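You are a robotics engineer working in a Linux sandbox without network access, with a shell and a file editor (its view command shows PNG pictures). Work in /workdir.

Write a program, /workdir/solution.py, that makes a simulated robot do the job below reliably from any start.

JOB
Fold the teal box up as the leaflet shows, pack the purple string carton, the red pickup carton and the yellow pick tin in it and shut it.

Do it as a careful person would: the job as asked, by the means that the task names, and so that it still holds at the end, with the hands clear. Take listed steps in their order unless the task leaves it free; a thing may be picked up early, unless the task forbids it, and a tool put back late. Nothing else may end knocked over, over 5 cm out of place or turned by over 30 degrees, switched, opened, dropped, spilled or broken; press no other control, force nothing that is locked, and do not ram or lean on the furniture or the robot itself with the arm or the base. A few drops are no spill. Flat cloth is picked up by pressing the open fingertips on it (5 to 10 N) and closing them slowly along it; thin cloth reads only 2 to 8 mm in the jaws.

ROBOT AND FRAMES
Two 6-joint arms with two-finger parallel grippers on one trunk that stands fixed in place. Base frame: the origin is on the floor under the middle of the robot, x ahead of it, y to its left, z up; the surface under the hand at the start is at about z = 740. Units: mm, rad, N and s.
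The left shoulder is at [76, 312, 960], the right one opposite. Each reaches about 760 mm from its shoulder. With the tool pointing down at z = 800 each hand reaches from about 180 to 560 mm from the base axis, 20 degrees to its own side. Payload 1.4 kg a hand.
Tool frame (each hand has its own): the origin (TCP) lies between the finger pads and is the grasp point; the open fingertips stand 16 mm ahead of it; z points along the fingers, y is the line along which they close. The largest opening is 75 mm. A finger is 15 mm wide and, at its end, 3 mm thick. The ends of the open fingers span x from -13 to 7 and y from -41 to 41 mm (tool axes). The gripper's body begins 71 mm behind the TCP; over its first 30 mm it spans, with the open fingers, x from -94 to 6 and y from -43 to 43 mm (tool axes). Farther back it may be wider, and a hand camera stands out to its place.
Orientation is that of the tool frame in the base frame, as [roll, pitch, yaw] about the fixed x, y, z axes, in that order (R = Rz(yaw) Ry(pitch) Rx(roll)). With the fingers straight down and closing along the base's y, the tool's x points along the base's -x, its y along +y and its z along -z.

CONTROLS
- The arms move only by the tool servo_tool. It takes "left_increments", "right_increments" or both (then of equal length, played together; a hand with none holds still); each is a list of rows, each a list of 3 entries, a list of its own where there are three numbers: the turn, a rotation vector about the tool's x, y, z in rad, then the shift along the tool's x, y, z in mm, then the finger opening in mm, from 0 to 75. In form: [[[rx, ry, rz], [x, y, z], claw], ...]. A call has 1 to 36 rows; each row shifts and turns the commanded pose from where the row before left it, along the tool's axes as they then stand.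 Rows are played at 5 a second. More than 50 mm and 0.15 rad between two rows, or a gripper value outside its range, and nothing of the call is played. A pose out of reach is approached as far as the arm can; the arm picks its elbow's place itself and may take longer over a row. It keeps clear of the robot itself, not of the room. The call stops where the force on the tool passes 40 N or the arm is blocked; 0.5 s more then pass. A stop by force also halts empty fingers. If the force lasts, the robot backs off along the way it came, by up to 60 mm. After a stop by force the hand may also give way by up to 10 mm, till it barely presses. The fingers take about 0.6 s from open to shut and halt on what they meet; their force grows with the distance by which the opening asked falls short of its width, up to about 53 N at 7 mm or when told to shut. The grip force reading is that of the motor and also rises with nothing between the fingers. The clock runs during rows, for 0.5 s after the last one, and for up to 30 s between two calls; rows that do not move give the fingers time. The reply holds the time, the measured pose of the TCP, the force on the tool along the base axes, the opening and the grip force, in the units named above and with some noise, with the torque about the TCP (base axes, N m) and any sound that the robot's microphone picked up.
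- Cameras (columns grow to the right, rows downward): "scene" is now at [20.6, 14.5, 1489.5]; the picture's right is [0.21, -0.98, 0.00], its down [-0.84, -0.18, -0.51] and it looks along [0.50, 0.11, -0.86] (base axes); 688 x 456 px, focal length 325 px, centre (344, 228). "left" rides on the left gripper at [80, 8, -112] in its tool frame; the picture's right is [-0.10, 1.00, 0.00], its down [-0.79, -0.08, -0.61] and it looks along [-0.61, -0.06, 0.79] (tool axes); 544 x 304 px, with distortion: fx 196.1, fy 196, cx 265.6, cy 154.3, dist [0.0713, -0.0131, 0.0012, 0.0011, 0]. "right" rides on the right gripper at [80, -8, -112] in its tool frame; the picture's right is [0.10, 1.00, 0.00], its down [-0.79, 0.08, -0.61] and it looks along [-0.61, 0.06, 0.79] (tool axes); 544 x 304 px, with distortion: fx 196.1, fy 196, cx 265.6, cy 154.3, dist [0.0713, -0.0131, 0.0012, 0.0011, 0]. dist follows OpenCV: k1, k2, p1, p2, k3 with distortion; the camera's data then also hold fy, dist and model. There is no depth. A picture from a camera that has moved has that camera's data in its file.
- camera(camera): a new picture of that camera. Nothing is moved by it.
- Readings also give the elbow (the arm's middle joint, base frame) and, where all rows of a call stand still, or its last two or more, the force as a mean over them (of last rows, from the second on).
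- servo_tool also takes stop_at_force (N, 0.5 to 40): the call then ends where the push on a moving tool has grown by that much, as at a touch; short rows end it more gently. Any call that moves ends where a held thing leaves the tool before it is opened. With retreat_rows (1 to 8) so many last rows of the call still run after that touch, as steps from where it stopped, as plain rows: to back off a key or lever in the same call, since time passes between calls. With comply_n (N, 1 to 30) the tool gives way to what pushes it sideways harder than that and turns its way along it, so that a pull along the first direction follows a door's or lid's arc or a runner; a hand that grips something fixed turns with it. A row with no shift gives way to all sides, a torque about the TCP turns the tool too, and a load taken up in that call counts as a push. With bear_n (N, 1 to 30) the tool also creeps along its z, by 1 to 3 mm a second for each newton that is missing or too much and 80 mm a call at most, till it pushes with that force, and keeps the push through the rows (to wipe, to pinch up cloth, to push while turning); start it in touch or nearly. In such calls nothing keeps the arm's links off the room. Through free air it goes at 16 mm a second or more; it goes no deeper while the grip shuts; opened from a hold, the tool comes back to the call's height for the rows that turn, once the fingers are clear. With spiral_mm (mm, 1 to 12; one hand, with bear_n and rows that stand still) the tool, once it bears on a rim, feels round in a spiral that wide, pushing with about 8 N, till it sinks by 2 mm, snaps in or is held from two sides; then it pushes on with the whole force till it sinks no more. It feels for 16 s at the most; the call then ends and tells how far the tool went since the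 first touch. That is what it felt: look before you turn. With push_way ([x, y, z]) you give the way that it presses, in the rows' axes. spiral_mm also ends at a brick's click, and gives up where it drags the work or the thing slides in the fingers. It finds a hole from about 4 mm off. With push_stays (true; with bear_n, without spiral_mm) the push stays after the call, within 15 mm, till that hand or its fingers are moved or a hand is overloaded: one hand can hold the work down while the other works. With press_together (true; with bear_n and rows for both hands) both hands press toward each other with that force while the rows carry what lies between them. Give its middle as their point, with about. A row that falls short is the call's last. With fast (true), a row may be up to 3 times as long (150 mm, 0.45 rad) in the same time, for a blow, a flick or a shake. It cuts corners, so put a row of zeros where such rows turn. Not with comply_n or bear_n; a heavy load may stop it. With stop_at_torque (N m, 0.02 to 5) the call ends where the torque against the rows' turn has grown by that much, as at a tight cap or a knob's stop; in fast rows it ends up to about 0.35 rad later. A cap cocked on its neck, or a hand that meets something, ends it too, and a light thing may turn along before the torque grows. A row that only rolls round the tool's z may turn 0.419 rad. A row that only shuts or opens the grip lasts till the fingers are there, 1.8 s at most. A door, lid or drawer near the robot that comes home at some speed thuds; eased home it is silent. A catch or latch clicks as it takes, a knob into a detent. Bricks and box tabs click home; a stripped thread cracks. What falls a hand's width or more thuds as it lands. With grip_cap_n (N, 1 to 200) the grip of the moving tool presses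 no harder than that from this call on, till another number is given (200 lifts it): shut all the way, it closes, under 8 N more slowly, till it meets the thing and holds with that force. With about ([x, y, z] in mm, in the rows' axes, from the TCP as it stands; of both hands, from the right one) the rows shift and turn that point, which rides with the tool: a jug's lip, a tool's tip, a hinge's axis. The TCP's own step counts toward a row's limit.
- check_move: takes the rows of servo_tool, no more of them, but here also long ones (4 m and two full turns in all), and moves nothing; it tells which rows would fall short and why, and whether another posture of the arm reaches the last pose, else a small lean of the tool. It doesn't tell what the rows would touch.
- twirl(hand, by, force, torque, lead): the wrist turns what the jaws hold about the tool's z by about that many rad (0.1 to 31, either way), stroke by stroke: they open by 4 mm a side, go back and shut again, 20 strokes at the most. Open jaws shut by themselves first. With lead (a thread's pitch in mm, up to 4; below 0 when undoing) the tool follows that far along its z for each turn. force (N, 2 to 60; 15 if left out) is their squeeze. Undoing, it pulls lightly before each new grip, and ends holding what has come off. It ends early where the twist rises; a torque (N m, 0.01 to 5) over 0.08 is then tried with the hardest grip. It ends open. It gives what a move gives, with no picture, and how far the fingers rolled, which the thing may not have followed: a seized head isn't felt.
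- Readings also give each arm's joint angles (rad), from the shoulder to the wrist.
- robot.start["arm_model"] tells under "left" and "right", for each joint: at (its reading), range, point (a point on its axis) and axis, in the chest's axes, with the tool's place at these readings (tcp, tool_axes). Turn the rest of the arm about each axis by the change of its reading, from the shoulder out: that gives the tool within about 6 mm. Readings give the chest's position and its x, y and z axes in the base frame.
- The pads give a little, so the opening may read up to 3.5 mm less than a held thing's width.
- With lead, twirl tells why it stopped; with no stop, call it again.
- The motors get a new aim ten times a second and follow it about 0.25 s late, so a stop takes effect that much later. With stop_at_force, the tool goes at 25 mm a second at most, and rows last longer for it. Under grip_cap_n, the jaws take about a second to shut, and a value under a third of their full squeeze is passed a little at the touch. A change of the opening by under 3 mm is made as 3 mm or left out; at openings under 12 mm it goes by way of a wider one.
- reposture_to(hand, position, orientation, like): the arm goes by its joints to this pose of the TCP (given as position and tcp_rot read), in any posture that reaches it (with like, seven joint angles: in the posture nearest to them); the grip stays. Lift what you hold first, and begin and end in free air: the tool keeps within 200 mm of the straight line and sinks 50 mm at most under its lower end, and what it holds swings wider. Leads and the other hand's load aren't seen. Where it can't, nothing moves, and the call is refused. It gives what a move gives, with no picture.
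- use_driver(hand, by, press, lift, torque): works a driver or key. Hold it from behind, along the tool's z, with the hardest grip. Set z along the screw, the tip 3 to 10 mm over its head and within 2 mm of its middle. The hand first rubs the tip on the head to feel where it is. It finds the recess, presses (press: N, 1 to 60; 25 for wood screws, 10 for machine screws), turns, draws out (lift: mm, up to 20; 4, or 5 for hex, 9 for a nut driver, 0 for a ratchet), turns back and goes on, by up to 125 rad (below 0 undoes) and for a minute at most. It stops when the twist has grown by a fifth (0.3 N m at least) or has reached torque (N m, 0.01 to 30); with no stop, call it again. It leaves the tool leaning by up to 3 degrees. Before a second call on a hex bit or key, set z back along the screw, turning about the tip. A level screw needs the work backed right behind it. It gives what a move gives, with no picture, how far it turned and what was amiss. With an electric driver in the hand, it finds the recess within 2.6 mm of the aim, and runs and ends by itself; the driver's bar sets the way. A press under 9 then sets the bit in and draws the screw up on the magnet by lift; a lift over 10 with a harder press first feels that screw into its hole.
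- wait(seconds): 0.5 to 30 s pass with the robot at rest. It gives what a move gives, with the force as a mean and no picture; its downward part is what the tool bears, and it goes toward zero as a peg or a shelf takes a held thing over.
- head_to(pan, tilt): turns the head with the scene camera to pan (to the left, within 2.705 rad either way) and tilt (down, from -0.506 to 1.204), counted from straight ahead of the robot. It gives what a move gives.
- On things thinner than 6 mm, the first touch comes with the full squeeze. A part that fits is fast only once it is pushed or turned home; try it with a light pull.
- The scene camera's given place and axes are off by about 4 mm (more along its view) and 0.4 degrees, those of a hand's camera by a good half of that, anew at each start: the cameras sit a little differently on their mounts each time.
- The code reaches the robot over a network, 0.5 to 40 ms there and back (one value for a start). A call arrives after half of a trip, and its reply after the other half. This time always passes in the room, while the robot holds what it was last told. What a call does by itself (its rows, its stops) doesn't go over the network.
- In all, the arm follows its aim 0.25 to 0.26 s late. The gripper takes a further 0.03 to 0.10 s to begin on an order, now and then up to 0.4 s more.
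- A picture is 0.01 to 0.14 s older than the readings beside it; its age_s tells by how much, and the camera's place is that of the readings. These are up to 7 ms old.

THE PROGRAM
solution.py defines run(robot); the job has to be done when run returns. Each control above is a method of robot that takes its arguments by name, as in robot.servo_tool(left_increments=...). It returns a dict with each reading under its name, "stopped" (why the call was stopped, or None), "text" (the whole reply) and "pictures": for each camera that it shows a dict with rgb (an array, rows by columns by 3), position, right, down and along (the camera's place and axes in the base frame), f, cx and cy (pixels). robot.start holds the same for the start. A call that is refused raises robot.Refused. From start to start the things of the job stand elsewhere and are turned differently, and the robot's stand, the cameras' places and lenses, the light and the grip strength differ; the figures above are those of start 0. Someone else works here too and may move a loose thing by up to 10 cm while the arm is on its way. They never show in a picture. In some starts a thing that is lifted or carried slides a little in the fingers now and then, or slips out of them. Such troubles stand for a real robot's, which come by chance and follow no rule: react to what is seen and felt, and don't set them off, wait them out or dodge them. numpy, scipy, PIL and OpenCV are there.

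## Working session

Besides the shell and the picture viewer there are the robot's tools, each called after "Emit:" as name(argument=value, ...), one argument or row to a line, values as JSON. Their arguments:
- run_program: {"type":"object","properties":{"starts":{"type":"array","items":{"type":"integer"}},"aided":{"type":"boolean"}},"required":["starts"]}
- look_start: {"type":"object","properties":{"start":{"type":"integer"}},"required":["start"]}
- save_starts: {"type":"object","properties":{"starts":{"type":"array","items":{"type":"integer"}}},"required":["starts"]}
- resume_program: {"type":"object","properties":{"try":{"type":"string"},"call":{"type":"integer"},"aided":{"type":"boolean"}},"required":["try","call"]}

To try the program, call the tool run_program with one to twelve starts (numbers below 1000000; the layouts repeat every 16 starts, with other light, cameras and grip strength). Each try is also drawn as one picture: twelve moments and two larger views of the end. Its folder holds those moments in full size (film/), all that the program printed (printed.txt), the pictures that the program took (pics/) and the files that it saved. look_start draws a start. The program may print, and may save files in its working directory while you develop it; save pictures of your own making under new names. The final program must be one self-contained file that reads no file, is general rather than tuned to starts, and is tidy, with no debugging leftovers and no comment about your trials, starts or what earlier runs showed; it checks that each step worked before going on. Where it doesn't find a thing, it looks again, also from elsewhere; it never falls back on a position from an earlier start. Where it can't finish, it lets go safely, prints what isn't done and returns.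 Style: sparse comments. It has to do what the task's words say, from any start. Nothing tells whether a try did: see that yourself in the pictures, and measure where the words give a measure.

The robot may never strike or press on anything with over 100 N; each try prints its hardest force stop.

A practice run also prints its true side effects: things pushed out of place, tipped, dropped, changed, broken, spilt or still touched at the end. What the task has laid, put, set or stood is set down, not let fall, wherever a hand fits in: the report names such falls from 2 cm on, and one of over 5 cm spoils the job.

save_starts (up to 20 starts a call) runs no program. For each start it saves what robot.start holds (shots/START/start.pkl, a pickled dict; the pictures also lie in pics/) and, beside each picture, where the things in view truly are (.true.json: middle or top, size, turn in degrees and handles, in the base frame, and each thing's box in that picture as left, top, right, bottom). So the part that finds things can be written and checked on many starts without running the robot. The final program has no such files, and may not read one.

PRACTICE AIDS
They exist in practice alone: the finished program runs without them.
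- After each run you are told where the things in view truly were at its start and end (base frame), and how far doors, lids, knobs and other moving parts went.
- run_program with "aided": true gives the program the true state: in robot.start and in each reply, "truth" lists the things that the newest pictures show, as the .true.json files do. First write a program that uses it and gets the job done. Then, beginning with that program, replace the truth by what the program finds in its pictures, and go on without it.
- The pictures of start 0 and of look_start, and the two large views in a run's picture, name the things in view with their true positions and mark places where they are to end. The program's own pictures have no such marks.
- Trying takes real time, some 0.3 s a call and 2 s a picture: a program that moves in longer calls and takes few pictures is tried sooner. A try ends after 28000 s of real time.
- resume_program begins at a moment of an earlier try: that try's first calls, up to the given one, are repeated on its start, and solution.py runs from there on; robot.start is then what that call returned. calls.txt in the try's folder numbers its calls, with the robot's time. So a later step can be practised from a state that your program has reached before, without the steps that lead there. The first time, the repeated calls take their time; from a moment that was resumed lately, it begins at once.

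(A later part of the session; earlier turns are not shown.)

```bash
cd /workdir && cat dev/a_kin.py && cat dev/x_base.py
```

```text
import cv2
import numpy as np
from scipy.ndimage import map_coordinates
from scipy.optimize import least_squares
from scipy.spatial.transform import Rotation

TABLE = 740.0
TIP = 16.0
OPEN = 75.0


def V(*a):
    return np.array(a, float)


def rot(v):
    return cv2.Rodrigues(np.asarray(v, float))[0]


def unrot(R):
    return Rotation.from_matrix(R).as_rotvec()


def Rx(deg):
    return rot([np.radians(deg), 0, 0])


def Ry(deg):
    return rot([0, np.radians(deg), 0])


def Rz(deg):
    return rot([0, 0, np.radians(deg)])


def unit(v):
    return np.asarray(v, float) / (np.linalg.norm(v) + 1e-12)


DOWN = np.diag([-1.0, 1.0, -1.0])


class Unfinished(Exception):
    pass


# ---------------------------------------------------------------- arms

class Arm:
    """Kinematics of one arm, and a model of how its true pose differs from its readings."""

    LIMITS = np.array([[-2.583, 3.019], [-1.536, 2.059], [0.035, 3.054], [-1.536, 1.536], [0.035, 3.107], [-2.059, 2.059]])
    # joint offsets (deg), shoulder turn (deg) and shift, camera shift and turn (deg), sag of the joints (deg)
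    PRIOR = V(0, 0, 0, 0, 0, 0, 0, -1, 0, 0, 0, 0, 0, 0, 0, 0, 0, 0, 0, .5, -.5, 2, 1.7, 0)
    SPREAD = V(1.2, 1.2, 1.2, 1.2, 1.6, 1.6, .5, .5, .5, 5, 5, 5, 1.6, 1.6, 2, .3, .3, .3, .01, .5, .5, .7, .7, .3)

    def __init__(self, name, start):
        self.name = name
        s = self.side = 1 if name == 'left' else -1
        self.points = np.array([[60, 300 * s, 919], [80, 300 * s, 960], [80, 300 * s, 1224], [20, 300 * s, 1469],
                                [20, 300 * s, 1543], [20, 300 * s, 1543]], float)
        self.axes = np.array([[0, 0, -s], [0, 1, 0], [0, 1, 0], [0, 1, 0], [-s, 0, 0], [0, 1, 0]], float)
        self.tcp0 = V(64, 133.7 * s, 1543)
        self.tool0 = np.array([[1, 0, 0], [0, 0, -s], [0, s, 0]], float)
        self.par = self.PRIOR.copy()
        self.update(start)
        self.aim = self.read
        self.grip = self.width
        c, C = camera_pose(start['pictures'][name])
        p, R = self.read
        self.mount = R.T @ (c - p), R.T @ C

    def update(self, reply):
        n = self.name
        self.read = V(*reply[n + '_position']), Rotation.from_euler('xyz', reply[n + '_tcp_rot']).as_matrix()
        self.width = reply[n + '_width']
        self.force = V(*reply[n + '_contact_force'])

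    def forward(self, q):
        R, t, points, axes = np.eye(3), np.zeros(3), [], []
        for point, axis, angle in zip(self.points, self.axes, q):
            points.append(R @ point + t)
            axes.append(R @ axis)
            Q = rot(axis * angle)
            t, R = t + R @ (point - Q @ point), R @ Q
        return R @ self.tcp0 + t, R @ self.tool0, np.array(points), np.array(axes)

    def joints(self, p, R):
        """Joint angles for a pose, and the margin left to the limits (negative: out of reach)."""
        s = self.side
        w = p - 166.3 * R[:, 2] - 44 * R[:, 0] - V(60, 300 * s, 960)
        a = np.arctan2(w[1], w[0])
        M = rot([0, 0, -a]) @ R @ self.tool0.T
        pitch = np.arctan2(-s * M[0, 1], -s * M[2, 1])
        r, z = np.hypot(w[0], w[1]) - 20 - 74 * np.sin(pitch), w[2] - 74 * np.cos(pitch)
        upper, fore, d = 264, np.hypot(60, 245), np.hypot(r, z)
        e = np.arccos(np.clip((d * d - upper ** 2 - fore ** 2) / (2 * upper * fore), -1, 1))
        q2 = np.arctan2(r, z) - np.arctan2(fore * np.sin(e), upper + fore * np.cos(e))
        q3 = e + np.arctan2(60, 245)
        q = V(-s * a, q2, q3, (pitch - q2 - q3 + np.pi) % (2 * np.pi) - np.pi,
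              np.arccos(np.clip(M[1, 1], -1, 1)), np.arctan2(-s * M[1, 0], s * M[1, 2]))
        return q, min((q - self.LIMITS[:, 0]).min(), (self.LIMITS[:, 1] - q).min(), (upper + fore - d) / 100)

    def posture(self, p, R):
        q = self.joints(p, R)[0]
        p0, R0, points, axes = self.forward(q)
        load = np.einsum('ij,ij->i', axes, np.cross(p0 - 60 * R0[:, 2] - points, [0, 0, -1])) / 400
        return q, load, p - p0

    def truly(self, posture, par):
        q, load, rest = posture
        p, R = self.forward(q + np.radians(par[:6] + par[18:] * load))[:2]
        Q, o = rot(np.radians(par[6:9])), self.points[0]
        return o + Q @ (p + rest - o) + par[9:12], Q @ R

    def true_of(self, p, R):
        return self.truly(self.posture(p, R), self.par)

    def read_of(self, p, R):
        a, A = p, R
        for _ in range(3):
            t, T = self.true_of(a, A)
            a, A = a + p - t, R @ T.T @ A
        return a, A

    def posture_of(self, picture):
        c, C = camera_pose(picture)
        R = C @ self.mount[1].T
        return self.posture(c - R @ self.mount[0], R)

    def eye(self, posture, par):
        p, R = self.truly(posture, par)
        return p + R @ (self.mount[0] + par[12:15]), R @ rot(np.radians(par[15:18])) @ self.mount[1]

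    @property
    def pose(self):
        return self.true_of(*self.read)

    @property
    def goal(self):
        return self.true_of(*self.aim)


def camera_pose(picture):
    u, _, vt = np.linalg.svd(np.array([picture['right'], picture['down'], picture['along']], float).T)
    return V(*picture['position']), u @ vt


def project(picture, pose, X):
    Y = (X - pose[0]) @ pose[1]
    z = np.maximum(Y[..., 2], 1e-3)
    x, y = Y[..., 0] / z, Y[..., 1] / z
    if 'dist' in picture:
        k1, k2, p1, p2, k3 = picture['dist']
        r2 = np.minimum(x * x + y * y, 3.5)
        g = 1 + r2 * (k1 + r2 * (k2 + r2 * k3))
        x, y = x * g + 2 * p1 * x * y + p2 * (r2 + 2 * x * x), y * g + p1 * (r2 + 2 * y * y) + 2 * p2 * x * y
    return np.stack([picture['f'] * x + picture['cx'], picture.get('fy', picture['f']) * y + picture['cy']], -1) - 0.5


# ---------------------------------------------------------------- the box

CARD = 3.2
# panel: parent, a point of its crease on the flat blank, the way it runs from there
CREASES = {
    'far': ('base', (101.5, 0), (1, 0)), 'near': ('base', (-101.5, 0), (-1, 0)),
    'far front ear': ('far', (101.5, 88.2), (0, 1)), 'near front ear': ('near', (-101.5, 88.2), (0, 1)),
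    'far back ear': ('far', (101.5, -88.2), (0, -1)), 'near back ear': ('near', (-101.5, -88.2), (0, -1)),
    'front': ('base', (0, 91.5), (0, 1)), 'top': ('front', (0, 144.6), (0, 1)), 'inner': ('top', (0, 151.4), (0, 1)),
    'back': ('base', (0, -91.5), (0, -1)), 'lid': ('back', (0, -144.9), (0, -1)), 'flap': ('lid', (0, -317), (0, -1)),
    'far wing': ('lid', (96.8, -230), (1, 0)), 'near wing': ('lid', (-96.8, -230), (-1, 0))}


class Box:
    """The blank: the pose of its base and the angles of its creases, in degrees."""

    def __init__(self, o, B, angles=None):
        self.o, self.B = o, B
        self.angles = dict(angles or dict.fromkeys(CREASES, 0.0))

    def but(self, angles=(), o=None, B=None):
        return Box(self.o if o is None else o, self.B if B is None else B, {**self.angles, **dict(angles)})

    def frame(self, panel):
        """Where the flat blank's coordinates of this panel are now."""
        if panel == 'base':
            return self.o, self.B
        parent, point, way = CREASES[panel]
        o, B = self.frame(parent)
        point, Q = V(*point, CARD / 2), rot(V(way[1], -way[0], 0) * np.radians(self.angles[panel]))
        return o + B @ (point - Q @ point), B @ Q

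    def point(self, panel, x, y, z=CARD / 2):
        o, B = self.frame(panel)
        return o + B @ V(x, y, z)
import pickle, json
np.set_printoptions(suppress=True, precision=1, linewidth=220)
LOG = open('log.txt', 'w')
def log(*a):
    print(*a, file=LOG); LOG.flush()
HALF=[(0,203),(37,203),(39,206),(71,206),(73,203),(96.1,203),(99.2,151),(101.5,145),(104.5,147.8),(143,147.8),(153.1,130),(153.1,91),(155,88),(155,-88),(153.1,-91),(153.1,-130),(143,-147.6),(104.5,-147.6),(98,-150),(113,-156.2),(128,-173),(142,-198),(142,-293),(97,-310.5),(92.6,-317),(80.8,-362),(0,-362)]
def flat_samples(ds=5):
    P=np.array(HALF+[(-x,y) for x,y in HALF[-2:0:-1]],float); X=[];N=[]
    for a,b in zip(P,np.roll(P,-1,0)):
        L=np.linalg.norm(b-a)
        if L<9: continue
        for t in np.linspace(3/L,1-3/L,max(2,int(L/ds))):
            X.append(a+(b-a)*t); d=(b-a)/L; N.append([-d[1],d[0]])
    return np.array(X),np.array(N)
def fit_flat(pic,o,B,pose,iters=((30,10),(20,6),(10,3),(5,1.5),(3,.7),(3,.5))):
    X,N=flat_samples(); f=pic['rgb'].astype(np.float32); T=(np.minimum(f[...,1],f[...,2]*1.15)-f[...,0])/(f.max(-1)+20); W=(f[...,0]-f[...,2])/(f.max(-1)+20)
    lin=cv2.GaussianBlur(f[...,0]-f[...,1]*.5,(0,0),.5)
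    X3=o+np.c_[X,np.full(len(X),3)]@B.T; N3=np.c_[N,0*N[:,0]]@B.T
    c,R=pose
    for rad,sc in iters:
        Xe=X3.copy(); Xe[:,2]-=3*(((c-X3)*N3).sum(1)>0)
        u=project(pic,(c,R),Xe); D3=np.cross(N3,[0,0,1]); d=project(pic,(c,R),Xe+D3)-u; n=np.c_[-d[:,1],d[:,0]]; n/=np.linalg.norm(n,axis=1)[:,None]+1e-9
        n*=np.sign(((project(pic,(c,R),Xe+N3)-u)*n).sum(1))[:,None]
        s=np.arange(-rad-3,rad+3.1,.5); pts=u[:,None]+s[None,:,None]*n[:,None]
        g=lambda im: map_coordinates(im,[pts[...,1],pts[...,0]],order=1,cval=np.nan)
        t=g(T); w=g(W); l=g(lin)
        ok=(t[:,:-12]>.2)&(w[:,12:]>.15); gr=np.nan_to_num(l[:,7:-5]-l[:,5:-7])*ok
        k=(gr*np.exp(-(s[6:-6]/rad)**2/2)).argmax(1); k=np.clip(k,1,gr.shape[1]-2); r=np.arange(len(k))
        good=(gr[r,k]>8)&(((Xe-c)@R)[:,2]>30)
        a_,b_,c_=gr[r,k-1],gr[r,k],gr[r,k+1]; off=s[6:-6][k]+.5*np.clip(.5*(a_-c_)/(a_-2*b_+c_-1e-6),-1,1)
        m=u+off[:,None]*n
        if good.sum()<25: return None
        res=lambda x: ((project(pic,(c+x[:3],rot(x[3:]/200)@R),Xe[good])-m[good])*n[good]).sum(1)
        sol=least_squares(lambda x: np.r_[res(x),x*.02],np.zeros(6),loss='cauchy',f_scale=sc); x=sol.x
        e=res(x); c,R=c+x[:3],rot(x[3:]/200)@R
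    cov=np.linalg.inv(sol.jac.T@sol.jac)*.25
    return (c,R),np.linalg.cholesky(np.linalg.inv(cov+np.eye(6)*.09)).T,good.sum(),np.median(abs(e))

class Bot:
    def __init__(s, robot, resume=None):
        s.r = robot; s.last = robot.start; s.shots = []
        s.states = {}
        if resume:
            S = pickle.load(open('/workdir/runs/%s/states.pkl' % resume, 'rb')); k = min(S, key=lambda c: abs(c - robot.start['clock']))
            s.L, s.R = Arm.__new__(Arm), Arm.__new__(Arm)
            s.L.__dict__, s.R.__dict__, s.truth = pickle.loads(S[k]); s.fresh = set()
            return
        s.L, s.R = Arm('left', robot.start), Arm('right', robot.start)
        s.truth = {}; s.see(robot.start)
    def see(s, r):
        s.fresh = set()
        for t in r.get('truth', []): s.truth[t['name']] = t; s.fresh.add(t['name'])
    def frame(s):
        t = s.truth['teal box']; return V(t['centre'][0], t['centre'][1], 740), Rz(t['yaw'] - 180)
    def state(s):
        b = s.truth['teal box']
        return ' '.join('%s=%.1f%s' % (''.join(w[0] for w in k[9:].split()), t['now'], '' if k in s.fresh else '?') for k, t in sorted(s.truth.items()) if 'now' in t and abs(t['now']) > 0.6) + ' box %s %s tilt %s' % (b['centre'], b['yaw'], b['tilt'])
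    def shot(s, cam, tag=''):
        r = s.r.camera(camera=cam); s.see(r)
        s.shots.append(dict(cam=cam, tag=tag, pic=r['pictures'][cam], truth=r.get('truth'), arms={a.name: (a.pose, a.width) for a in (s.L, s.R)}))
        log('   [%d %s %s]' % (len(s.shots) - 1, cam, tag), s.state())
        return r['pictures'][cam]
    def save(s):
        pickle.dump(s.shots, open('shots.pkl', 'wb'))
        pickle.dump(s.states, open('states.pkl', 'wb'))
    def take(s, r):
        s.last = r
        for a in (s.L, s.R): a.update(r)
    def go(s, *moves, step=30, turn=0.12, rest=0, quiet=False, **kw):
        """moves: (arm, p, R, grip) or (arm, [(p, R, grip), ...])"""
        paths = {m[0]: (m[1] if len(m) == 2 else [m[1:]]) for m in moves}
        K = max(len(p) for p in paths.values()); rows = {a: [] for a in paths}; cur = {a: (*a.goal, a.grip) for a in paths}; aim = {a: a.aim for a in paths}
        for k in range(K):
            tg = {a: p[min(k, len(p) - 1)] for a, p in paths.items()}
            n = max(max(1, np.ceil(np.linalg.norm(tg[a][0] - cur[a][0]) / step - .01), np.ceil(np.linalg.norm(unrot(cur[a][1].T @ tg[a][1])) / turn - .01)) for a in paths)
            for a in paths:
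                (p0, R0, g0), (p1, R1, g1) = cur[a], tg[a]; w = unrot(R0.T @ R1)
                for t in np.arange(1, n + 1) / n:
                    p, R = a.read_of(p0 + (p1 - p0) * t, R0 @ rot(w * t))
                    m = a.joints(p, R)[1]
                    if m < 0: log('!! unreachable', a.name, p, m, a.joints(p, R)[0]); raise Unfinished
                    q, Q = aim[a]; rows[a].append([unrot(Q.T @ R).tolist(), (Q.T @ (p - q)).tolist(), float(g0 + (g1 - g0) * t)]); aim[a] = p, R
                cur[a] = tg[a]
        for a in paths: rows[a] += [[[0, 0, 0], [0, 0, 0], float(cur[a][2])]] * rest; a.aim = aim[a]; a.grip = cur[a][2]
        N = len(next(iter(rows.values())))
        for i in range(0, N, 36):
            s.take(s.r.servo_tool(**{a.name + '_increments': v[i:i + 36] for a, v in rows.items()}, **kw))
            if s.last['stopped'] or 'hand out of reach' in s.last['text']: break
        o, B = s.frame()
        extra = [l for l in s.last['text'].split('\n') if not l.startswith(('left_', 'right_', 'chest', 'head', 'clock', 'left joints', 'right joints', 'stops so far'))]
        for a in paths:
            p, R = a.pose
            if not quiet or s.last['stopped'] or extra: log('%.0f' % s.last['clock'], a.name, 'tip', B.T @ (p + TIP * R[:, 2] - o), 'err', B.T @ (a.read[0] - a.aim[0]), 'rot', np.degrees(B.T @ unrot(a.read[1] @ a.aim[1].T)), 'F', B.T @ a.force, 'w', a.width, (s.last['stopped'] or '')[:90], str(extra or '')[:200])
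            if s.last['stopped'] or 'hand out of reach' in s.last['text']: a.aim = a.read
        if 'hand out of reach' in s.last['text']: raise Unfinished
        s.states[s.last['clock']] = pickle.dumps((s.L.__dict__, s.R.__dict__, s.truth))
        return s.last
    def ok(s, a, path):
        rows = []; q, Q = a.aim
        for p, R, g in path:
            p, R = a.read_of(p, R)
            if a.joints(p, R)[1] < .02: return False
            rows.append([unrot(Q.T @ R).tolist(), (Q.T @ (p - q)).tolist(), float(g)]); q, Q = p, R
        t = s.r.check_move(**{a.name + '_increments': rows})['text']
        return 'fall short' not in t
    def calibrate(s, n=7):
        o, B = s.frame(); rng = np.random.default_rng(3)
        for a in (s.R, s.L):
            D = []
            while len(D) < n:
                p = o + B @ V(rng.uniform(-80, 100), rng.uniform(-200, 120), rng.uniform(90, 170))
                az = np.degrees(np.arctan2(p[1] - 300 * a.side, p[0] - 60))
                R = Rz(az) @ Ry(rng.uniform(-35, 15)) @ Rx(rng.uniform(-25, 25)) @ Rz(rng.uniform(-100, 100)) @ DOWN
                p0, R0 = a.goal; w = unrot(R0.T @ R)
                if min(a.joints(p0 + (p - p0) * t, R0 @ rot(w * t))[1] for t in np.linspace(.1, 1, 10)) < .12: continue
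                X = o + np.c_[flat_samples()[0], np.zeros(len(flat_samples()[0]))] @ B.T
                u = project(s.r.start['pictures'][a.name], (p + R @ a.mount[0], R @ a.mount[1]), X)
                if ((u[:, 0] > 0) & (u[:, 0] < 544) & (u[:, 1] > 0) & (u[:, 1] < 170)).sum() < 130: continue
                s.go((a, p, R, 0), rest=3, quiet=True, step=45)
                pic = s.shot(a.name); po = a.posture_of(pic)
                F = fit_flat(pic, o, B, a.eye(po, a.par))
                if F is None: continue
                D.append((po, F))
                def res(x):
                    par = a.PRIOR + x * a.SPREAD; r = []
                    for po, ((c, C), L, _, _) in D:
                        e, E = a.eye(po, par); r.append(L @ np.r_[e - c, 200 * unrot(E @ C.T)])
                    return np.r_[np.concatenate(r), x]
                sol = least_squares(res, (a.par - a.PRIOR) / a.SPREAD); a.par = a.PRIOR + sol.x * a.SPREAD
            log(a.name, 'cal rms', np.sqrt(np.mean(sol.fun[:-24] ** 2)), [int(d[1][2]) for d in D], a.par)
            p, R = a.goal
            s.go((a, [(p + V(0, 0, 60), R, 0), (V(280, 400 * a.side, 950), DOWN, 0)]), quiet=True, step=45)
        log('PAR', json.dumps({a.name: a.par.round(3).tolist() for a in (s.L, s.R)}))

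def run(robot):
    b = Bot(robot, RESUME)
    try: main(b, robot)
    except Unfinished as e: log('UNFINISHED', e)
    finally: b.save()

def at(x, y, z, Q, w=0, f=0):
    o, B = FR; Q = B @ Q; return (o + B @ V(x, y, z) - Q @ V(0, f * w / 2, TIP), Q, w)
def setframe(b):
    global FR
    FR = b.frame()
def prep(b, robot):
    o, B = b.frame()
    b.go((b.R, V(280, -400, 950), DOWN, 0), (b.L, V(280, 400, 950), DOWN, 0), quiet=True)
    b.take(robot.head_to(pan=np.arctan2(o[1], o[0]), tilt=1.05))
    b.calibrate(8); setframe(b)
def nudge(b, a, pose, n=2, mask=V(1, 1, 1), **kw):
    """reach a true pose, correcting for the joints' friction"""
    b.go((a, *pose), rest=1, quiet=True, **kw)
    for _ in range(n):
        p, R = a.pose; g, G = a.goal; e = (pose[0] + TIP * pose[1][:, 2] - p - TIP * R[:, 2]) * mask
        if np.linalg.norm(e) < .7: break
        b.go((a, g + e, G, pose[2]), rest=1, quiet=True)
def tipof(a, f):
    o, B = FR; p, R = a.pose; return B.T @ (p + R @ V(0, f * a.width / 2, TIP) - o)
def shift(b, a, d, g=None, **kw):
    p, R = a.goal; return b.go((a, p + FR[1] @ d, R, a.grip if g is None else g), **kw)
def land(b, a, f, step=1.5, n=12):
    z = [tipof(a, f)[2]]
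    for k in range(n):
        shift(b, a, V(0, 0, -step), rest=1, quiet=True); z.append(tipof(a, f)[2])
        log('    land', tipof(a, f), 'cmd err', FR[1].T @ (a.read[0] - a.aim[0]), 'F', FR[1].T @ a.force)
        if z[-1] < 2.5 and z[-2] - z[-1] < .4: break
def tool(z, y):
    z = unit(z); y = unit(np.asarray(y, float) - z * np.dot(y, z)); return np.c_[np.cross(y, z), y, z]
def direction(az, el):
    return V(np.cos(np.radians(az)) * np.cos(np.radians(el)), np.sin(np.radians(az)) * np.cos(np.radians(el)), -np.sin(np.radians(el)))
def body_gap(a, p, Q, g=75):
    P = a.forward(a.joints(p, Q)[0])[2]
    Y = np.vstack([P[3], P[4], p + np.array([[-44, 0, -125], [80, 8 * a.side, -112], [-44, 25, -80], [-44, -25, -80], [-20, g / 2 + 8, -40], [-20, -g / 2 - 8, -40], [0, g / 2, 5], [0, -g / 2, 5]]) @ Q.T])
    Y[:, 1] = abs(Y[:, 1]); d = np.maximum(V(-100, -1, 758) - Y, Y - V(166, 437, 867))
    d1 = np.linalg.norm(np.maximum(d, 0), axis=1) + np.minimum(d.max(1), 0)
    d2 = np.hypot(np.hypot(Y[:, 0] - 60, Y[:, 1] - 300), np.maximum(0, Y[:, 2] - 978)) - 60
    return (np.minimum(d1, d2) - V(23, 37, 16, 26, 26, 26, -5, -5, 0, 0)).min()
def margin(a, p, Q, g=75):
    return min(a.joints(p, Q)[1], body_gap(a, p, Q, g) / 100)
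NAMES = {'far': 'left side', 'near': 'right side', 'far front ear': 'left front ear', 'near front ear': 'right front ear', 'far back ear': 'left back ear', 'near back ear': 'right back ear', 'front': 'front wall', 'top': 'wall top', 'inner': 'inner wall', 'back': 'back wall', 'lid': 'lid', 'flap': 'lid flap', 'far wing': 'left lid wing', 'near wing': 'right lid wing'}
MID = {'base': (0, 0), 'far': (128.2, 0), 'near': (-128.2, 0), 'far front ear': (128.8, 118), 'near front ear': (-128.8, 118), 'far back ear': (128.8, -118), 'near back ear': (-128.8, -118), 'front': (0, 118), 'top': (0, 148), 'inner': (0, 177.5), 'back': (0, -118.2), 'lid': (0, -231), 'flap': (0, -339.5), 'far wing': (119.3, -234), 'near wing': (-119.3, -234)}
def true_box(truth, fresh=None):
    ang = {k: truth.get('teal box ' + n, {}).get('now', 0.) for k, n in NAMES.items()}
    m = Box(V(0, 0, 0), np.eye(3), ang); A = []; P = []
    for k in MID:
        n = 'teal box' if k == 'base' else 'teal box ' + NAMES[k]; c = k; ok = n in truth and (fresh is None or n in fresh)
        while c != 'base':
            ok &= fresh is None or 'teal box ' + NAMES[c] in fresh; c = CREASES[c][0]
        if ok and 'wing' not in k: A.append(m.point(k, *MID[k])); P.append(truth[n]['centre'])
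    A, P = np.array(A).reshape(-1, 3), np.array(P).reshape(-1, 3); t = truth['teal box']
    if len(A) >= 4 and t['tilt'] > 0:
        B = Rotation.align_vectors(P - P.mean(0), A - A.mean(0))[0].as_matrix(); return Box(P.mean(0) - B @ A.mean(0), B, ang)
    return Box(V(*t['centre'][:2], TABLE), Rz(t['yaw'] - 180), ang)
def tip(p, Q, w=0, f=0):
    return p - Q @ V(0, f * w / 2, TIP), Q, w
def grip(box, panel, r, h=0, lean=0, w=0, camera=None, f=0, off=0):
    """tool pose with the tips r from the crease, h along it, in the panel's plane, pointing at the crease"""
    _, pt, way = CREASES[panel]; o, B = box.frame(panel); u = V(*way, 0); al = np.abs(V(way[1], way[0], 0))
    Q = tool(B @ (-u * np.cos(np.radians(lean)) + al * np.sin(np.radians(lean))), B[:, 2])
    if Q[:, 0] @ camera < 0: Q = Q @ Rz(180)
    f = f * np.sign(Q[:, 1] @ B[:, 2])
    return tip(o + B @ (V(*pt, CARD / 2 + off) + u * r + al * h), Q, w, f)
def worst(a, path):
    return min(margin(a, *p) for p in path)
def carried(a, box):
    p, Q = a.goal; rel = box.B.T @ (p - box.o), box.B.T @ Q
    return lambda m, lift=0: (m.o + m.B @ rel[0] + V(0, 0, lift), m.B @ rel[1], 0)
def where(a, box, panel):
    o, B = box.frame(panel); p, Q = a.pose; return B.T @ (p + TIP * Q[:, 2] - o), np.degrees(np.arcsin(B[:, 2] @ Q[:, 2]))
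def now(b, cam='scene', tag=''):
    b.shot(cam, tag); return true_box(b.truth, b.fresh)
def dense(path, n=3):
    return [path[0]] + [(a[0] + (c[0] - a[0]) * t, a[1] @ rot(unrot(a[1].T @ c[1]) * t), c[2]) for a, c in zip(path, path[1:]) for t in np.arange(1, n + 1) / n]
```

```bash
cd /workdir && cat dev/e8.py; echo -------; cat dev/e9.py; echo ------; cat dev/off.py; cat dev/sheet.py; cat mk.sh; ls start0/pics shots/1 shots/1/pics runs/024_start1 runs/024_start1/*/ | head -100
```

```text
RESUME = '019_start1'
def main(b, robot):
    setframe(b); L, R = b.L, b.R; xe = 294
    box = now(b); hold = carried(L, box)
    def rolled(psi, xc, phi=None):
        return box.but({'far': 0 if phi is None else phi - psi}, V(xe, box.o[1], TABLE) + Ry(-psi) @ V(xc - xe, 0, 0), Ry(-psi))
    b.go((L, [hold(rolled(38, 350), 2)]), rest=2, step=10); box = now(b); hold = carried(L, box); psi0 = np.degrees(np.arcsin(box.B[2, 0])); log(box.o, np.degrees(unrot(box.B)))
    cam = V(0, -1, 0); lean = 30; h = -25
    edge = box.point('far', 155, h)
    def near(phi, gap, d, w):
        Q = grip(box.but({'far': phi - psi0}), 'far', 0, h, lean, camera=cam)[1]; f = -np.sign(Q[:, 1] @ box.B[:, 2])
        return tip(edge + Q[:, 1] * f * gap + Q[:, 2] * d, Q, w, f)
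    for phi in range(66, 95, 2):
        over = [near(phi + 25, -60, -40, 75), near(phi + 22, 10, -15, 75), near(phi + 8, 10, 10, 75), near(phi, 8, 42, 75)]
        shut = [near(phi, 2, 42, w) for w in (65, 55, 45, 35, 25, 15, 5, 0)]
        if worst(R, dense([(*R.goal, 75)] + over + shut)) > .06: break
    else: raise Unfinished('no grip')
    log('phi', phi)
    b.go((R, over), rest=1); b.shot('right', 'over')
    b.go((R, shut), rest=4)
    m = now(b, 'scene', 'pinched'); log(where(R, m, 'far')); r = where(R, m, 'far')[0][0] - 101.5
    if not 3 < R.width < 7: raise Unfinished('missed')
    S = [rolled(psi0 * (1 - t), 350 + 30 * t, phi + (90 - phi) * t) for t in np.linspace(.1, 1, 10)]
    P = [grip(m, 'far', r, h, lean, camera=cam) for m in S]; log('margin', worst(R, P))
    b.go((L, [hold(m) for m in S]), (R, P), rest=2); m = now(b, 'scene', 'down'); log(where(R, m, 'far'))
    def pose(a, w=0, dz=0):
        p, Q, w = grip(m.but({'far': a}), 'far', r, h, lean, w, cam); return p + V(0, 0, dz), Q, w
    for top in (90, 100, 110, 120):
        b.go((R, [pose(a, 0, -4) for a in np.linspace(top - 20, top, 5)]), rest=3); log(where(R, now(b, 'right', 'at %d' % top), 'far'))
        b.go((R, [pose(top - 8), pose(top - 16), pose(top - 16, 40)]), rest=3, quiet=True); m = now(b, 'right', 'released')
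        if top < 120: b.go((R, [pose(top - 16, 0)]), rest=4, quiet=True)
    robot.wait(seconds=20); b.shot('right', 'later')
-------
RESUME = '021_start1'
def main(b, robot):
    setframe(b); L, R = b.L, b.R; cam = V(0, -1, 0)
    def pose(a, w=0, dz=0, r=20):
        p, Q, w = grip(m.but({'far': a}), 'far', r, -20, 15, w, cam); return p + V(0, 0, dz), Q, w
    def moment(tag):
        r = robot.wait(seconds=1); T = V(*r['right_torque']) + np.cross(R.pose[0] - m.point('base', 101.5, -20), r['right_contact_force']) / 1000
        log(tag, 'M %.2f' % T[1], r['right_contact_force'])
    m = now(b, 'right')
    b.go((R, [pose(85, 0)]), rest=3, quiet=True)
    for a in (80, 90, 110, 130, 134, 130, 110, 90, 80):
        b.go((R, [pose(a, 0, -6)]), rest=1, quiet=True, turn=.08); moment(a)
    for top, wait in ((135, 0), (135, 1), (135, 1), (135, 2), (135, 4)):
        a0 = 80
        b.go((R, [pose(a0, 0)]), rest=3, quiet=True)
        b.go((R, [pose(a, 0, -6) for a in np.linspace(a0, max(top, 78), 8)]), rest=2, quiet=True)
        for _ in range(wait): robot.wait(seconds=30)
        b.go((R, [pose(a) for a in np.linspace(max(top, 78), 90, 6)] + [pose(90, 60)]), rest=3, quiet=True); m = now(b, 'right', 'released after %d' % wait)
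------
import sys,os,pickle,re; os.chdir('/tmp')
exec(open('/workdir/dev/a_kin.py').read()+open('/workdir/dev/x_base.py').read())
st=pickle.load(open('/workdir/shots/1/start.pkl','rb')); R=Arm('right',st); L=Arm('left',st)
import sys,pickle,cv2,numpy as np
run=sys.argv[1]; S=pickle.load(open(f'/workdir/runs/{run}/shots.pkl','rb'))
idx=[int(i) for i in sys.argv[2].split(',')] if ',' in sys.argv[2] or ':' not in sys.argv[2] else list(range(len(S)))[slice(*[int(x) if x else None for x in sys.argv[2].split(':')])]
cols=int(sys.argv[3]) if len(sys.argv)>3 else 2; sc=float(sys.argv[4]) if len(sys.argv)>4 else 1
T=[]
for i in idx:
    im=S[i]['pic']['rgb'][...,::-1].copy(); w=int(544*sc); h=int(304*sc)
    if S[i]['cam']=='scene': im=im[36:420]
    im=cv2.resize(im,(w,h),interpolation=cv2.INTER_CUBIC if sc>=1 else cv2.INTER_AREA); cv2.putText(im,f"{i} {S[i]['tag']}",(4,14),0,.5,(0,255,255),1); T.append(im)
while len(T)%cols: T.append(0*T[0])
cv2.imwrite('/workdir/pics/sheet.png',np.vstack([np.hstack(T[i:i+cols]) for i in range(0,len(T),cols)]))
cd /workdir; cat dev/a_kin.py dev/x_base.py dev/$1.py > solution.py; python3 -c "import solution"
runs/024_start1:
calls.txt
film
film.png
log.txt
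pics
printed.txt
shots.pkl
solution.py
states.pkl

runs/024_start1/film/:
00_127s.png
01_134s.png
02_150s.png
03_160s.png
04_169s.png
05_200s.png
06_280s.png
07_310s.png
08_350s.png
09_381s.png
10_442s.png
11_446s.png

runs/024_start1/pics/:
100_right.json
100_right.png
101_right.json
101_right.png
128_right.json
128_right.png
135_right.json
135_right.png
141_right.json
141_right.png
149_right.json
149_right.png
161_right.json
161_right.png

shots/1:
pics
start.pkl

shots/1/pics:
000_left.json
000_left.png
000_left.true.json
000_right.json
000_right.png
000_right.true.json
000_scene.json
000_scene.png
000_scene.true.json

start0/pics:
000_left.json
000_left.png
000_right.json
000_right.png
000_scene.json
000_scene.png
```

View /workdir/start0/pics/000_scene.png

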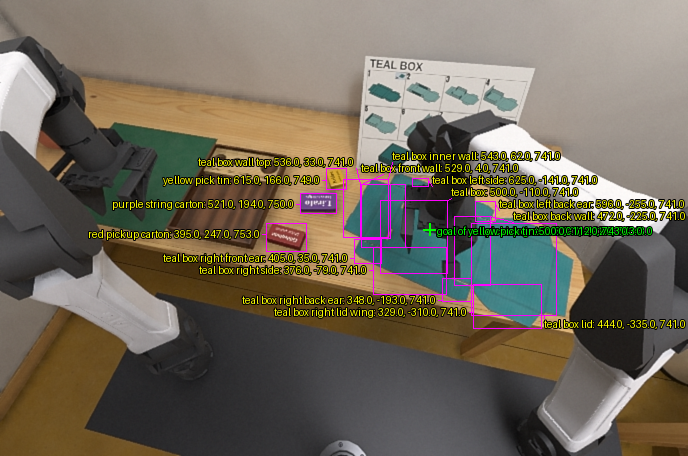

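View /workdir/runs/024_start1/film.png

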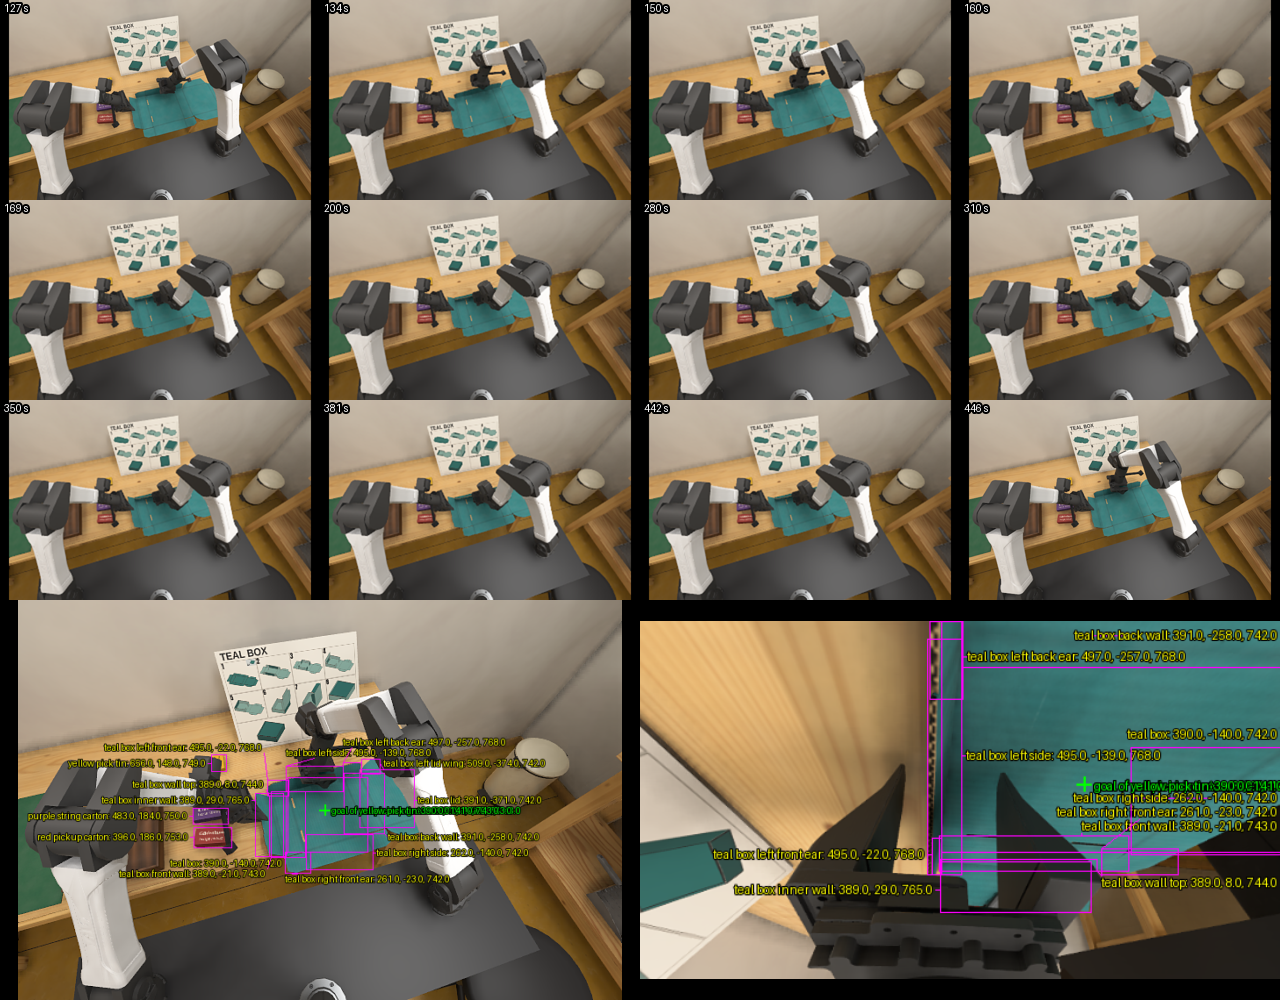

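```bash
cd /workdir && ls -la --time-style=full-iso runs/003_start12 runs/003_start7 runs/002_start0 | head -50; ls pics; cat runs/024_start1/log.txt | cut -c1-250; cat shots/1/pics/000_scene.true.json | head -c 3000; cat dev/e7.py
```

```text
runs/002_start0:
total 1028
drwxr-xr-x  4 agent agent    4096 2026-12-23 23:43:19.322188218 +0000 .
drwxr-xr-x 26 agent agent    4096 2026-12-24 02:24:29.450541654 +0000 ..
-rw-r--r--  1 agent agent     443 1970-01-01 00:00:00.000000000 +0000 calls.txt
drwxr-xr-x  2 agent agent    4096 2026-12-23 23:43:19.314188218 +0000 film
-rw-r--r--  1 agent agent 1016315 1970-01-01 00:00:00.000000000 +0000 film.png
drwxr-xr-x  2 agent agent    4096 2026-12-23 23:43:13.165911549 +0000 pics
-rw-r--r--  1 agent agent    5283 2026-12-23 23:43:12.151687860 +0000 printed.txt
-rw-r--r--  1 agent agent    2647 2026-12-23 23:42:43.565481544 +0000 solution.py

runs/003_start12:
total 16168
drwxr-xr-x  4 agent agent     4096 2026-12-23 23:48:44.978200121 +0000 .
drwxr-xr-x 26 agent agent     4096 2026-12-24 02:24:29.450541654 +0000 ..
-rw-r--r--  1 agent agent     1194 1970-01-01 00:00:00.000000000 +0000 calls.txt
drwxr-xr-x  2 agent agent     4096 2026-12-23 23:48:44.966200120 +0000 film
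-rw-r--r--  1 agent agent  1522851 1970-01-01 00:00:00.000000000 +0000 film.png
drwxr-xr-x  2 agent agent     4096 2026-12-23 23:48:26.428962127 +0000 pics
-rw-r--r--  1 agent agent     3350 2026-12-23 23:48:32.866199678 +0000 printed.txt
-rw-r--r--  1 agent agent 14998429 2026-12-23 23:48:32.878199678 +0000 shots.pkl
-rw-r--r--  1 agent agent     5799 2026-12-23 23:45:43.144916970 +0000 solution.py

runs/003_start7:
total 16192
drwxr-xr-x  4 agent agent     4096 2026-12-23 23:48:46.246200167 +0000 .
drwxr-xr-x 26 agent agent     4096 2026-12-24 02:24:29.450541654 +0000 ..
-rw-r--r--  1 agent agent     1194 1970-01-01 00:00:00.000000000 +0000 calls.txt
drwxr-xr-x  2 agent agent     4096 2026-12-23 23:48:46.234200167 +0000 film
-rw-r--r--  1 agent agent  1548123 1970-01-01 00:00:00.000000000 +0000 film.png
drwxr-xr-x  2 agent agent     4096 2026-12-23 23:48:29.150054525 +0000 pics
-rw-r--r--  1 agent agent     3358 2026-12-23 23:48:35.042199758 +0000 printed.txt
-rw-r--r--  1 agent agent 14997759 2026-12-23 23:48:35.054199758 +0000 shots.pkl
-rw-r--r--  1 agent agent     5799 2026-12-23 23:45:44.310377040 +0000 solution.py
sheet.png
t.png
   [0 right ] fw=2.1 iw=33.6 lbe=1.1 lfe=-2.2 ls=83.4 rbe=1.1? wt=12.1 box [380.0, -144.0, 742.0] 179.0 tilt 0
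80 M -0.14 [-3.8, -2.6, 3.6]
90 M 0.31 [2.2, -3.6, 5.8]
110 M 0.25 [-1.2, -2.9, 5.7]
130 M 0.29 [-1.3, -4.0, 5.8]
134 M 0.29 [-1.6, -2.3, 4.7]
130 M -0.06 [-3.9, -2.7, 3.3]
110 M -0.08 [-2.7, -1.1, 4.2]
90 M -0.23 [-3.0, 0.2, 3.1]
80 M -0.24 [-3.2, -1.4, 3.2]
   [1 right released after 0] fw=2.0 iw=35.9 lbe=-1.2 ls=79.4 rbe=1.1? wt=10.6 box [386.0, -138.0, 742.0] 180.0 tilt 0
   [2 right released after 1] fw=2.0 iw=36.0 lbe=-1.3 lfe=-1.0 ls=80.7 rbe=1.1? wt=10.6 box [388.0, -138.0, 742.0] -180.0 tilt 0
   [3 right released after 1] fw=2.1 iw=35.7 lbe=-1.3 ls=81.5 rbe=1.1? wt=10.6 box [388.0, -139.0, 742.0] -180.0 tilt 0
   [4 right released after 2] fw=2.1 iw=35.7 lbe=-1.3 ls=81.8 rbe=1.1? wt=10.5 box [389.0, -139.0, 742.0] -180.0 tilt 0
   [5 right released after 4] fw=2.1 iw=35.6 lbe=-1.3 ls=81.7 rbe=1.1? wt=10.5 box [390.0, -140.0, 742.0] -180.0 tilt 0
{"time_s": 0.0, "things": [{"name": "teal box", "centre": [424.0, -125.0, 741.0], "size": [203.0, 183.0, 3.0], "yaw": -177.0, "tilt": 0, "foot_top_z": [740.0, 743.0], "box": [372, 217, 447, 288]}, {"name": "purple string carton", "centre": [483.0, 184.0, 750.0], "size": [98.0, 54.0, 20.0], "yaw": -95.0, "tilt": 0, "foot_top_z": [740.0, 760.0], "box": [273, 210, 314, 235]}, {"name": "teal box inside", "top": [424.0, -127.0, 743.0], "size": [176.0, 146.0], "yaw": -177.0}, {"name": "red pickup carton", "centre": [396.0, 186.0, 753.0], "size": [92.0, 46.0, 26.0], "yaw": -102.0, "tilt": 0, "foot_top_z": [740.0, 766.0], "box": [267, 236, 308, 264]}, {"name": "yellow pick tin", "centre": [656.0, 148.0, 749.0], "size": [60.0, 46.0, 18.0], "yaw": -2.0, "tilt": 0, "foot_top_z": [740.0, 758.0], "box": [306, 165, 324, 185]}, {"name": "teal box right side", "centre": [296.0, -132.0, 741.0], "moves": "turns", "axis": [-0.05, 1.0, 0.0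], "pivot": [323.0, -130.0, 741.0], "now": -0.0, "shut_open": [90.0, 0.0], "box": [375, 287, 451, 310]}, {"name": "teal box right front ear", "centre": [290.0, -14.0, 741.0], "handles": [[293.0, 9.0, 741.0]], "moves": "turns", "axis": [1.0, 0.05, 0.0], "pivot": [291.0, -44.0, 741.0], "now": -0.0, "shut_open": [90.0, 0.0], "box": [350, 287, 376, 308]}, {"name": "teal box right back ear", "centre": [302.0, -249.0, 741.0], "handles": [[308.0, -271.0, 741.0]], "moves": "turns", "axis": [-1.0, -0.05, 0.0], "pivot": [300.0, -220.0, 741.0], "now": 0.0, "shut_open": [90.0, 0.0], "box": [449, 290, 476, 310]}, {"name": "teal box front wall", "centre": [418.0, -7.0, 741.0], "moves": "turns", "axis": [1.0, 0.05, 0.0], "pivot": [419.0, -34.0, 741.0], "now": -0.0, "shut_open": [90.0, 0.0], "box": [352, 216, 374, 288]}, {"name": "teal box wall top", "centre": [416.0, 23.0, 741.0], "moves": "turns", "axis": [1.0, 0.05, 0.0], "pivot": [416.0, 19.0, 741.0], "now": -0.0, "shut_open": [90.0, 0.0], "box": [349, 218, 353, 285]}, {"name": "teal box inner wall", "centre": [415.0, 52.0, 741.0], "handles": [[414.0, 70.0, 741.0]], "moves": "turns", "axis": [1.0, 0.05, 0.0], "pivot": [416.0, 26.0, 741.0], "now": -0.0, "shut_open": [90.0, 0.0], "box": [328, 218, 351, 285]}, {"name": "teal box back wall", "centre": [430.0, -243.0, 741.0], "moves": "turns", "axis": [-1.0, -0.05, 0.0], "pivot": [429.0, -216.0, 741.0], "now": -0.0, "shut_open": [90.0, 0.0], "box": [447, 259, 471, 289]}, {"name": "caddy", "centre": [500.0, 440.0, 756.0], "size": [232.0, 308.0, 32.0], "yaw": -90.0, "tilt": 0, "foot_top_z": [740.0, 772.0], "box": [137, 163, 258, 266]}, {"name": "teal box right lid wing", "centre": [318.0, -366.0, 741.0], "handles": [[303.0, -379.0, 741.0]], "moves": "turns", "axis": [-0.05, 1.0, 0.0], "pivot":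 [339.0, -361.0, 741.0], "now": 0.0, "shut_open": [90.0, 0.0], "box": [474, 287, 540, 307]}, {"name": "teal box left side", "centre": [552.0, -118.0, 741.0], "moves": "turns", "axis": [0.05, -1.0, 0.0], "pivot": [525.0, -120.0, 741.0], "now": 0.0, "shut_open": [RESUME = None
def main(b, robot):
    L, R = b.L, b.R; rng = np.random.default_rng(1); D = []
    b.go((R, V(380, -250, 950), DOWN, 0), (L, V(300, 620, 950), Rz(50) @ DOWN, 0), quiet=True, rest=2)
    def rows(a, p, Q, g):
        q, A = a.aim; return [[unrot(A.T @ Q).tolist(), (A.T @ (p - q)).tolist(), g]]
    def clear(a, p, Q):
        q, A = a.aim; w = unrot(A.T @ Q); J = [a.joints(q + (p - q) * t, A @ rot(w * t)) for t in np.linspace(0, 1, 25)]
        return min(j[1] for j in J) > .03 and abs(np.diff([j[0] for j in J], axis=0)).max() < .5
    while len(D) < 700:
        p = V(rng.uniform(100, 330), rng.uniform(-520, 150), rng.uniform(720, 950))
        Q = tool(direction(rng.uniform(-100, 130), rng.uniform(10, 90)), rng.normal(size=3))
        if (p - 166 * Q[:, 2])[0] > 230 or not clear(R, p, Q): continue
        g = float(rng.choice([0, 75])); D.append(('body', R.aim, (p, Q), g, robot.check_move(right_increments=rows(R, p, Q, g))['text']))
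    b.go((R, V(400, -330, 900), DOWN, 0), (L, V(400, 250, 900), DOWN, 0), quiet=True, rest=2)
    while len(D) < 1400:
        c = V(rng.uniform(300, 480), rng.uniform(-200, 50), 770); P = []
        for a in (L, R):
            P.append((c + rng.uniform(-1, 1, 3) * V(70, 50, 30) + V(0, 20 * a.side, 0), tool(direction(-90 * a.side + rng.uniform(-80, 80), rng.uniform(35, 90)), rng.normal(size=3))))
        if not (clear(L, *P[0]) and clear(R, *P[1])): continue
        g = float(rng.choice([0, 75])); D.append(('arms', (L.aim, R.aim), P, g, robot.check_move(left_increments=rows(L, *P[0], g), right_increments=rows(R, *P[1], g))['text']))
    pickle.dump(D, open('checks.pkl', 'wb'))
```

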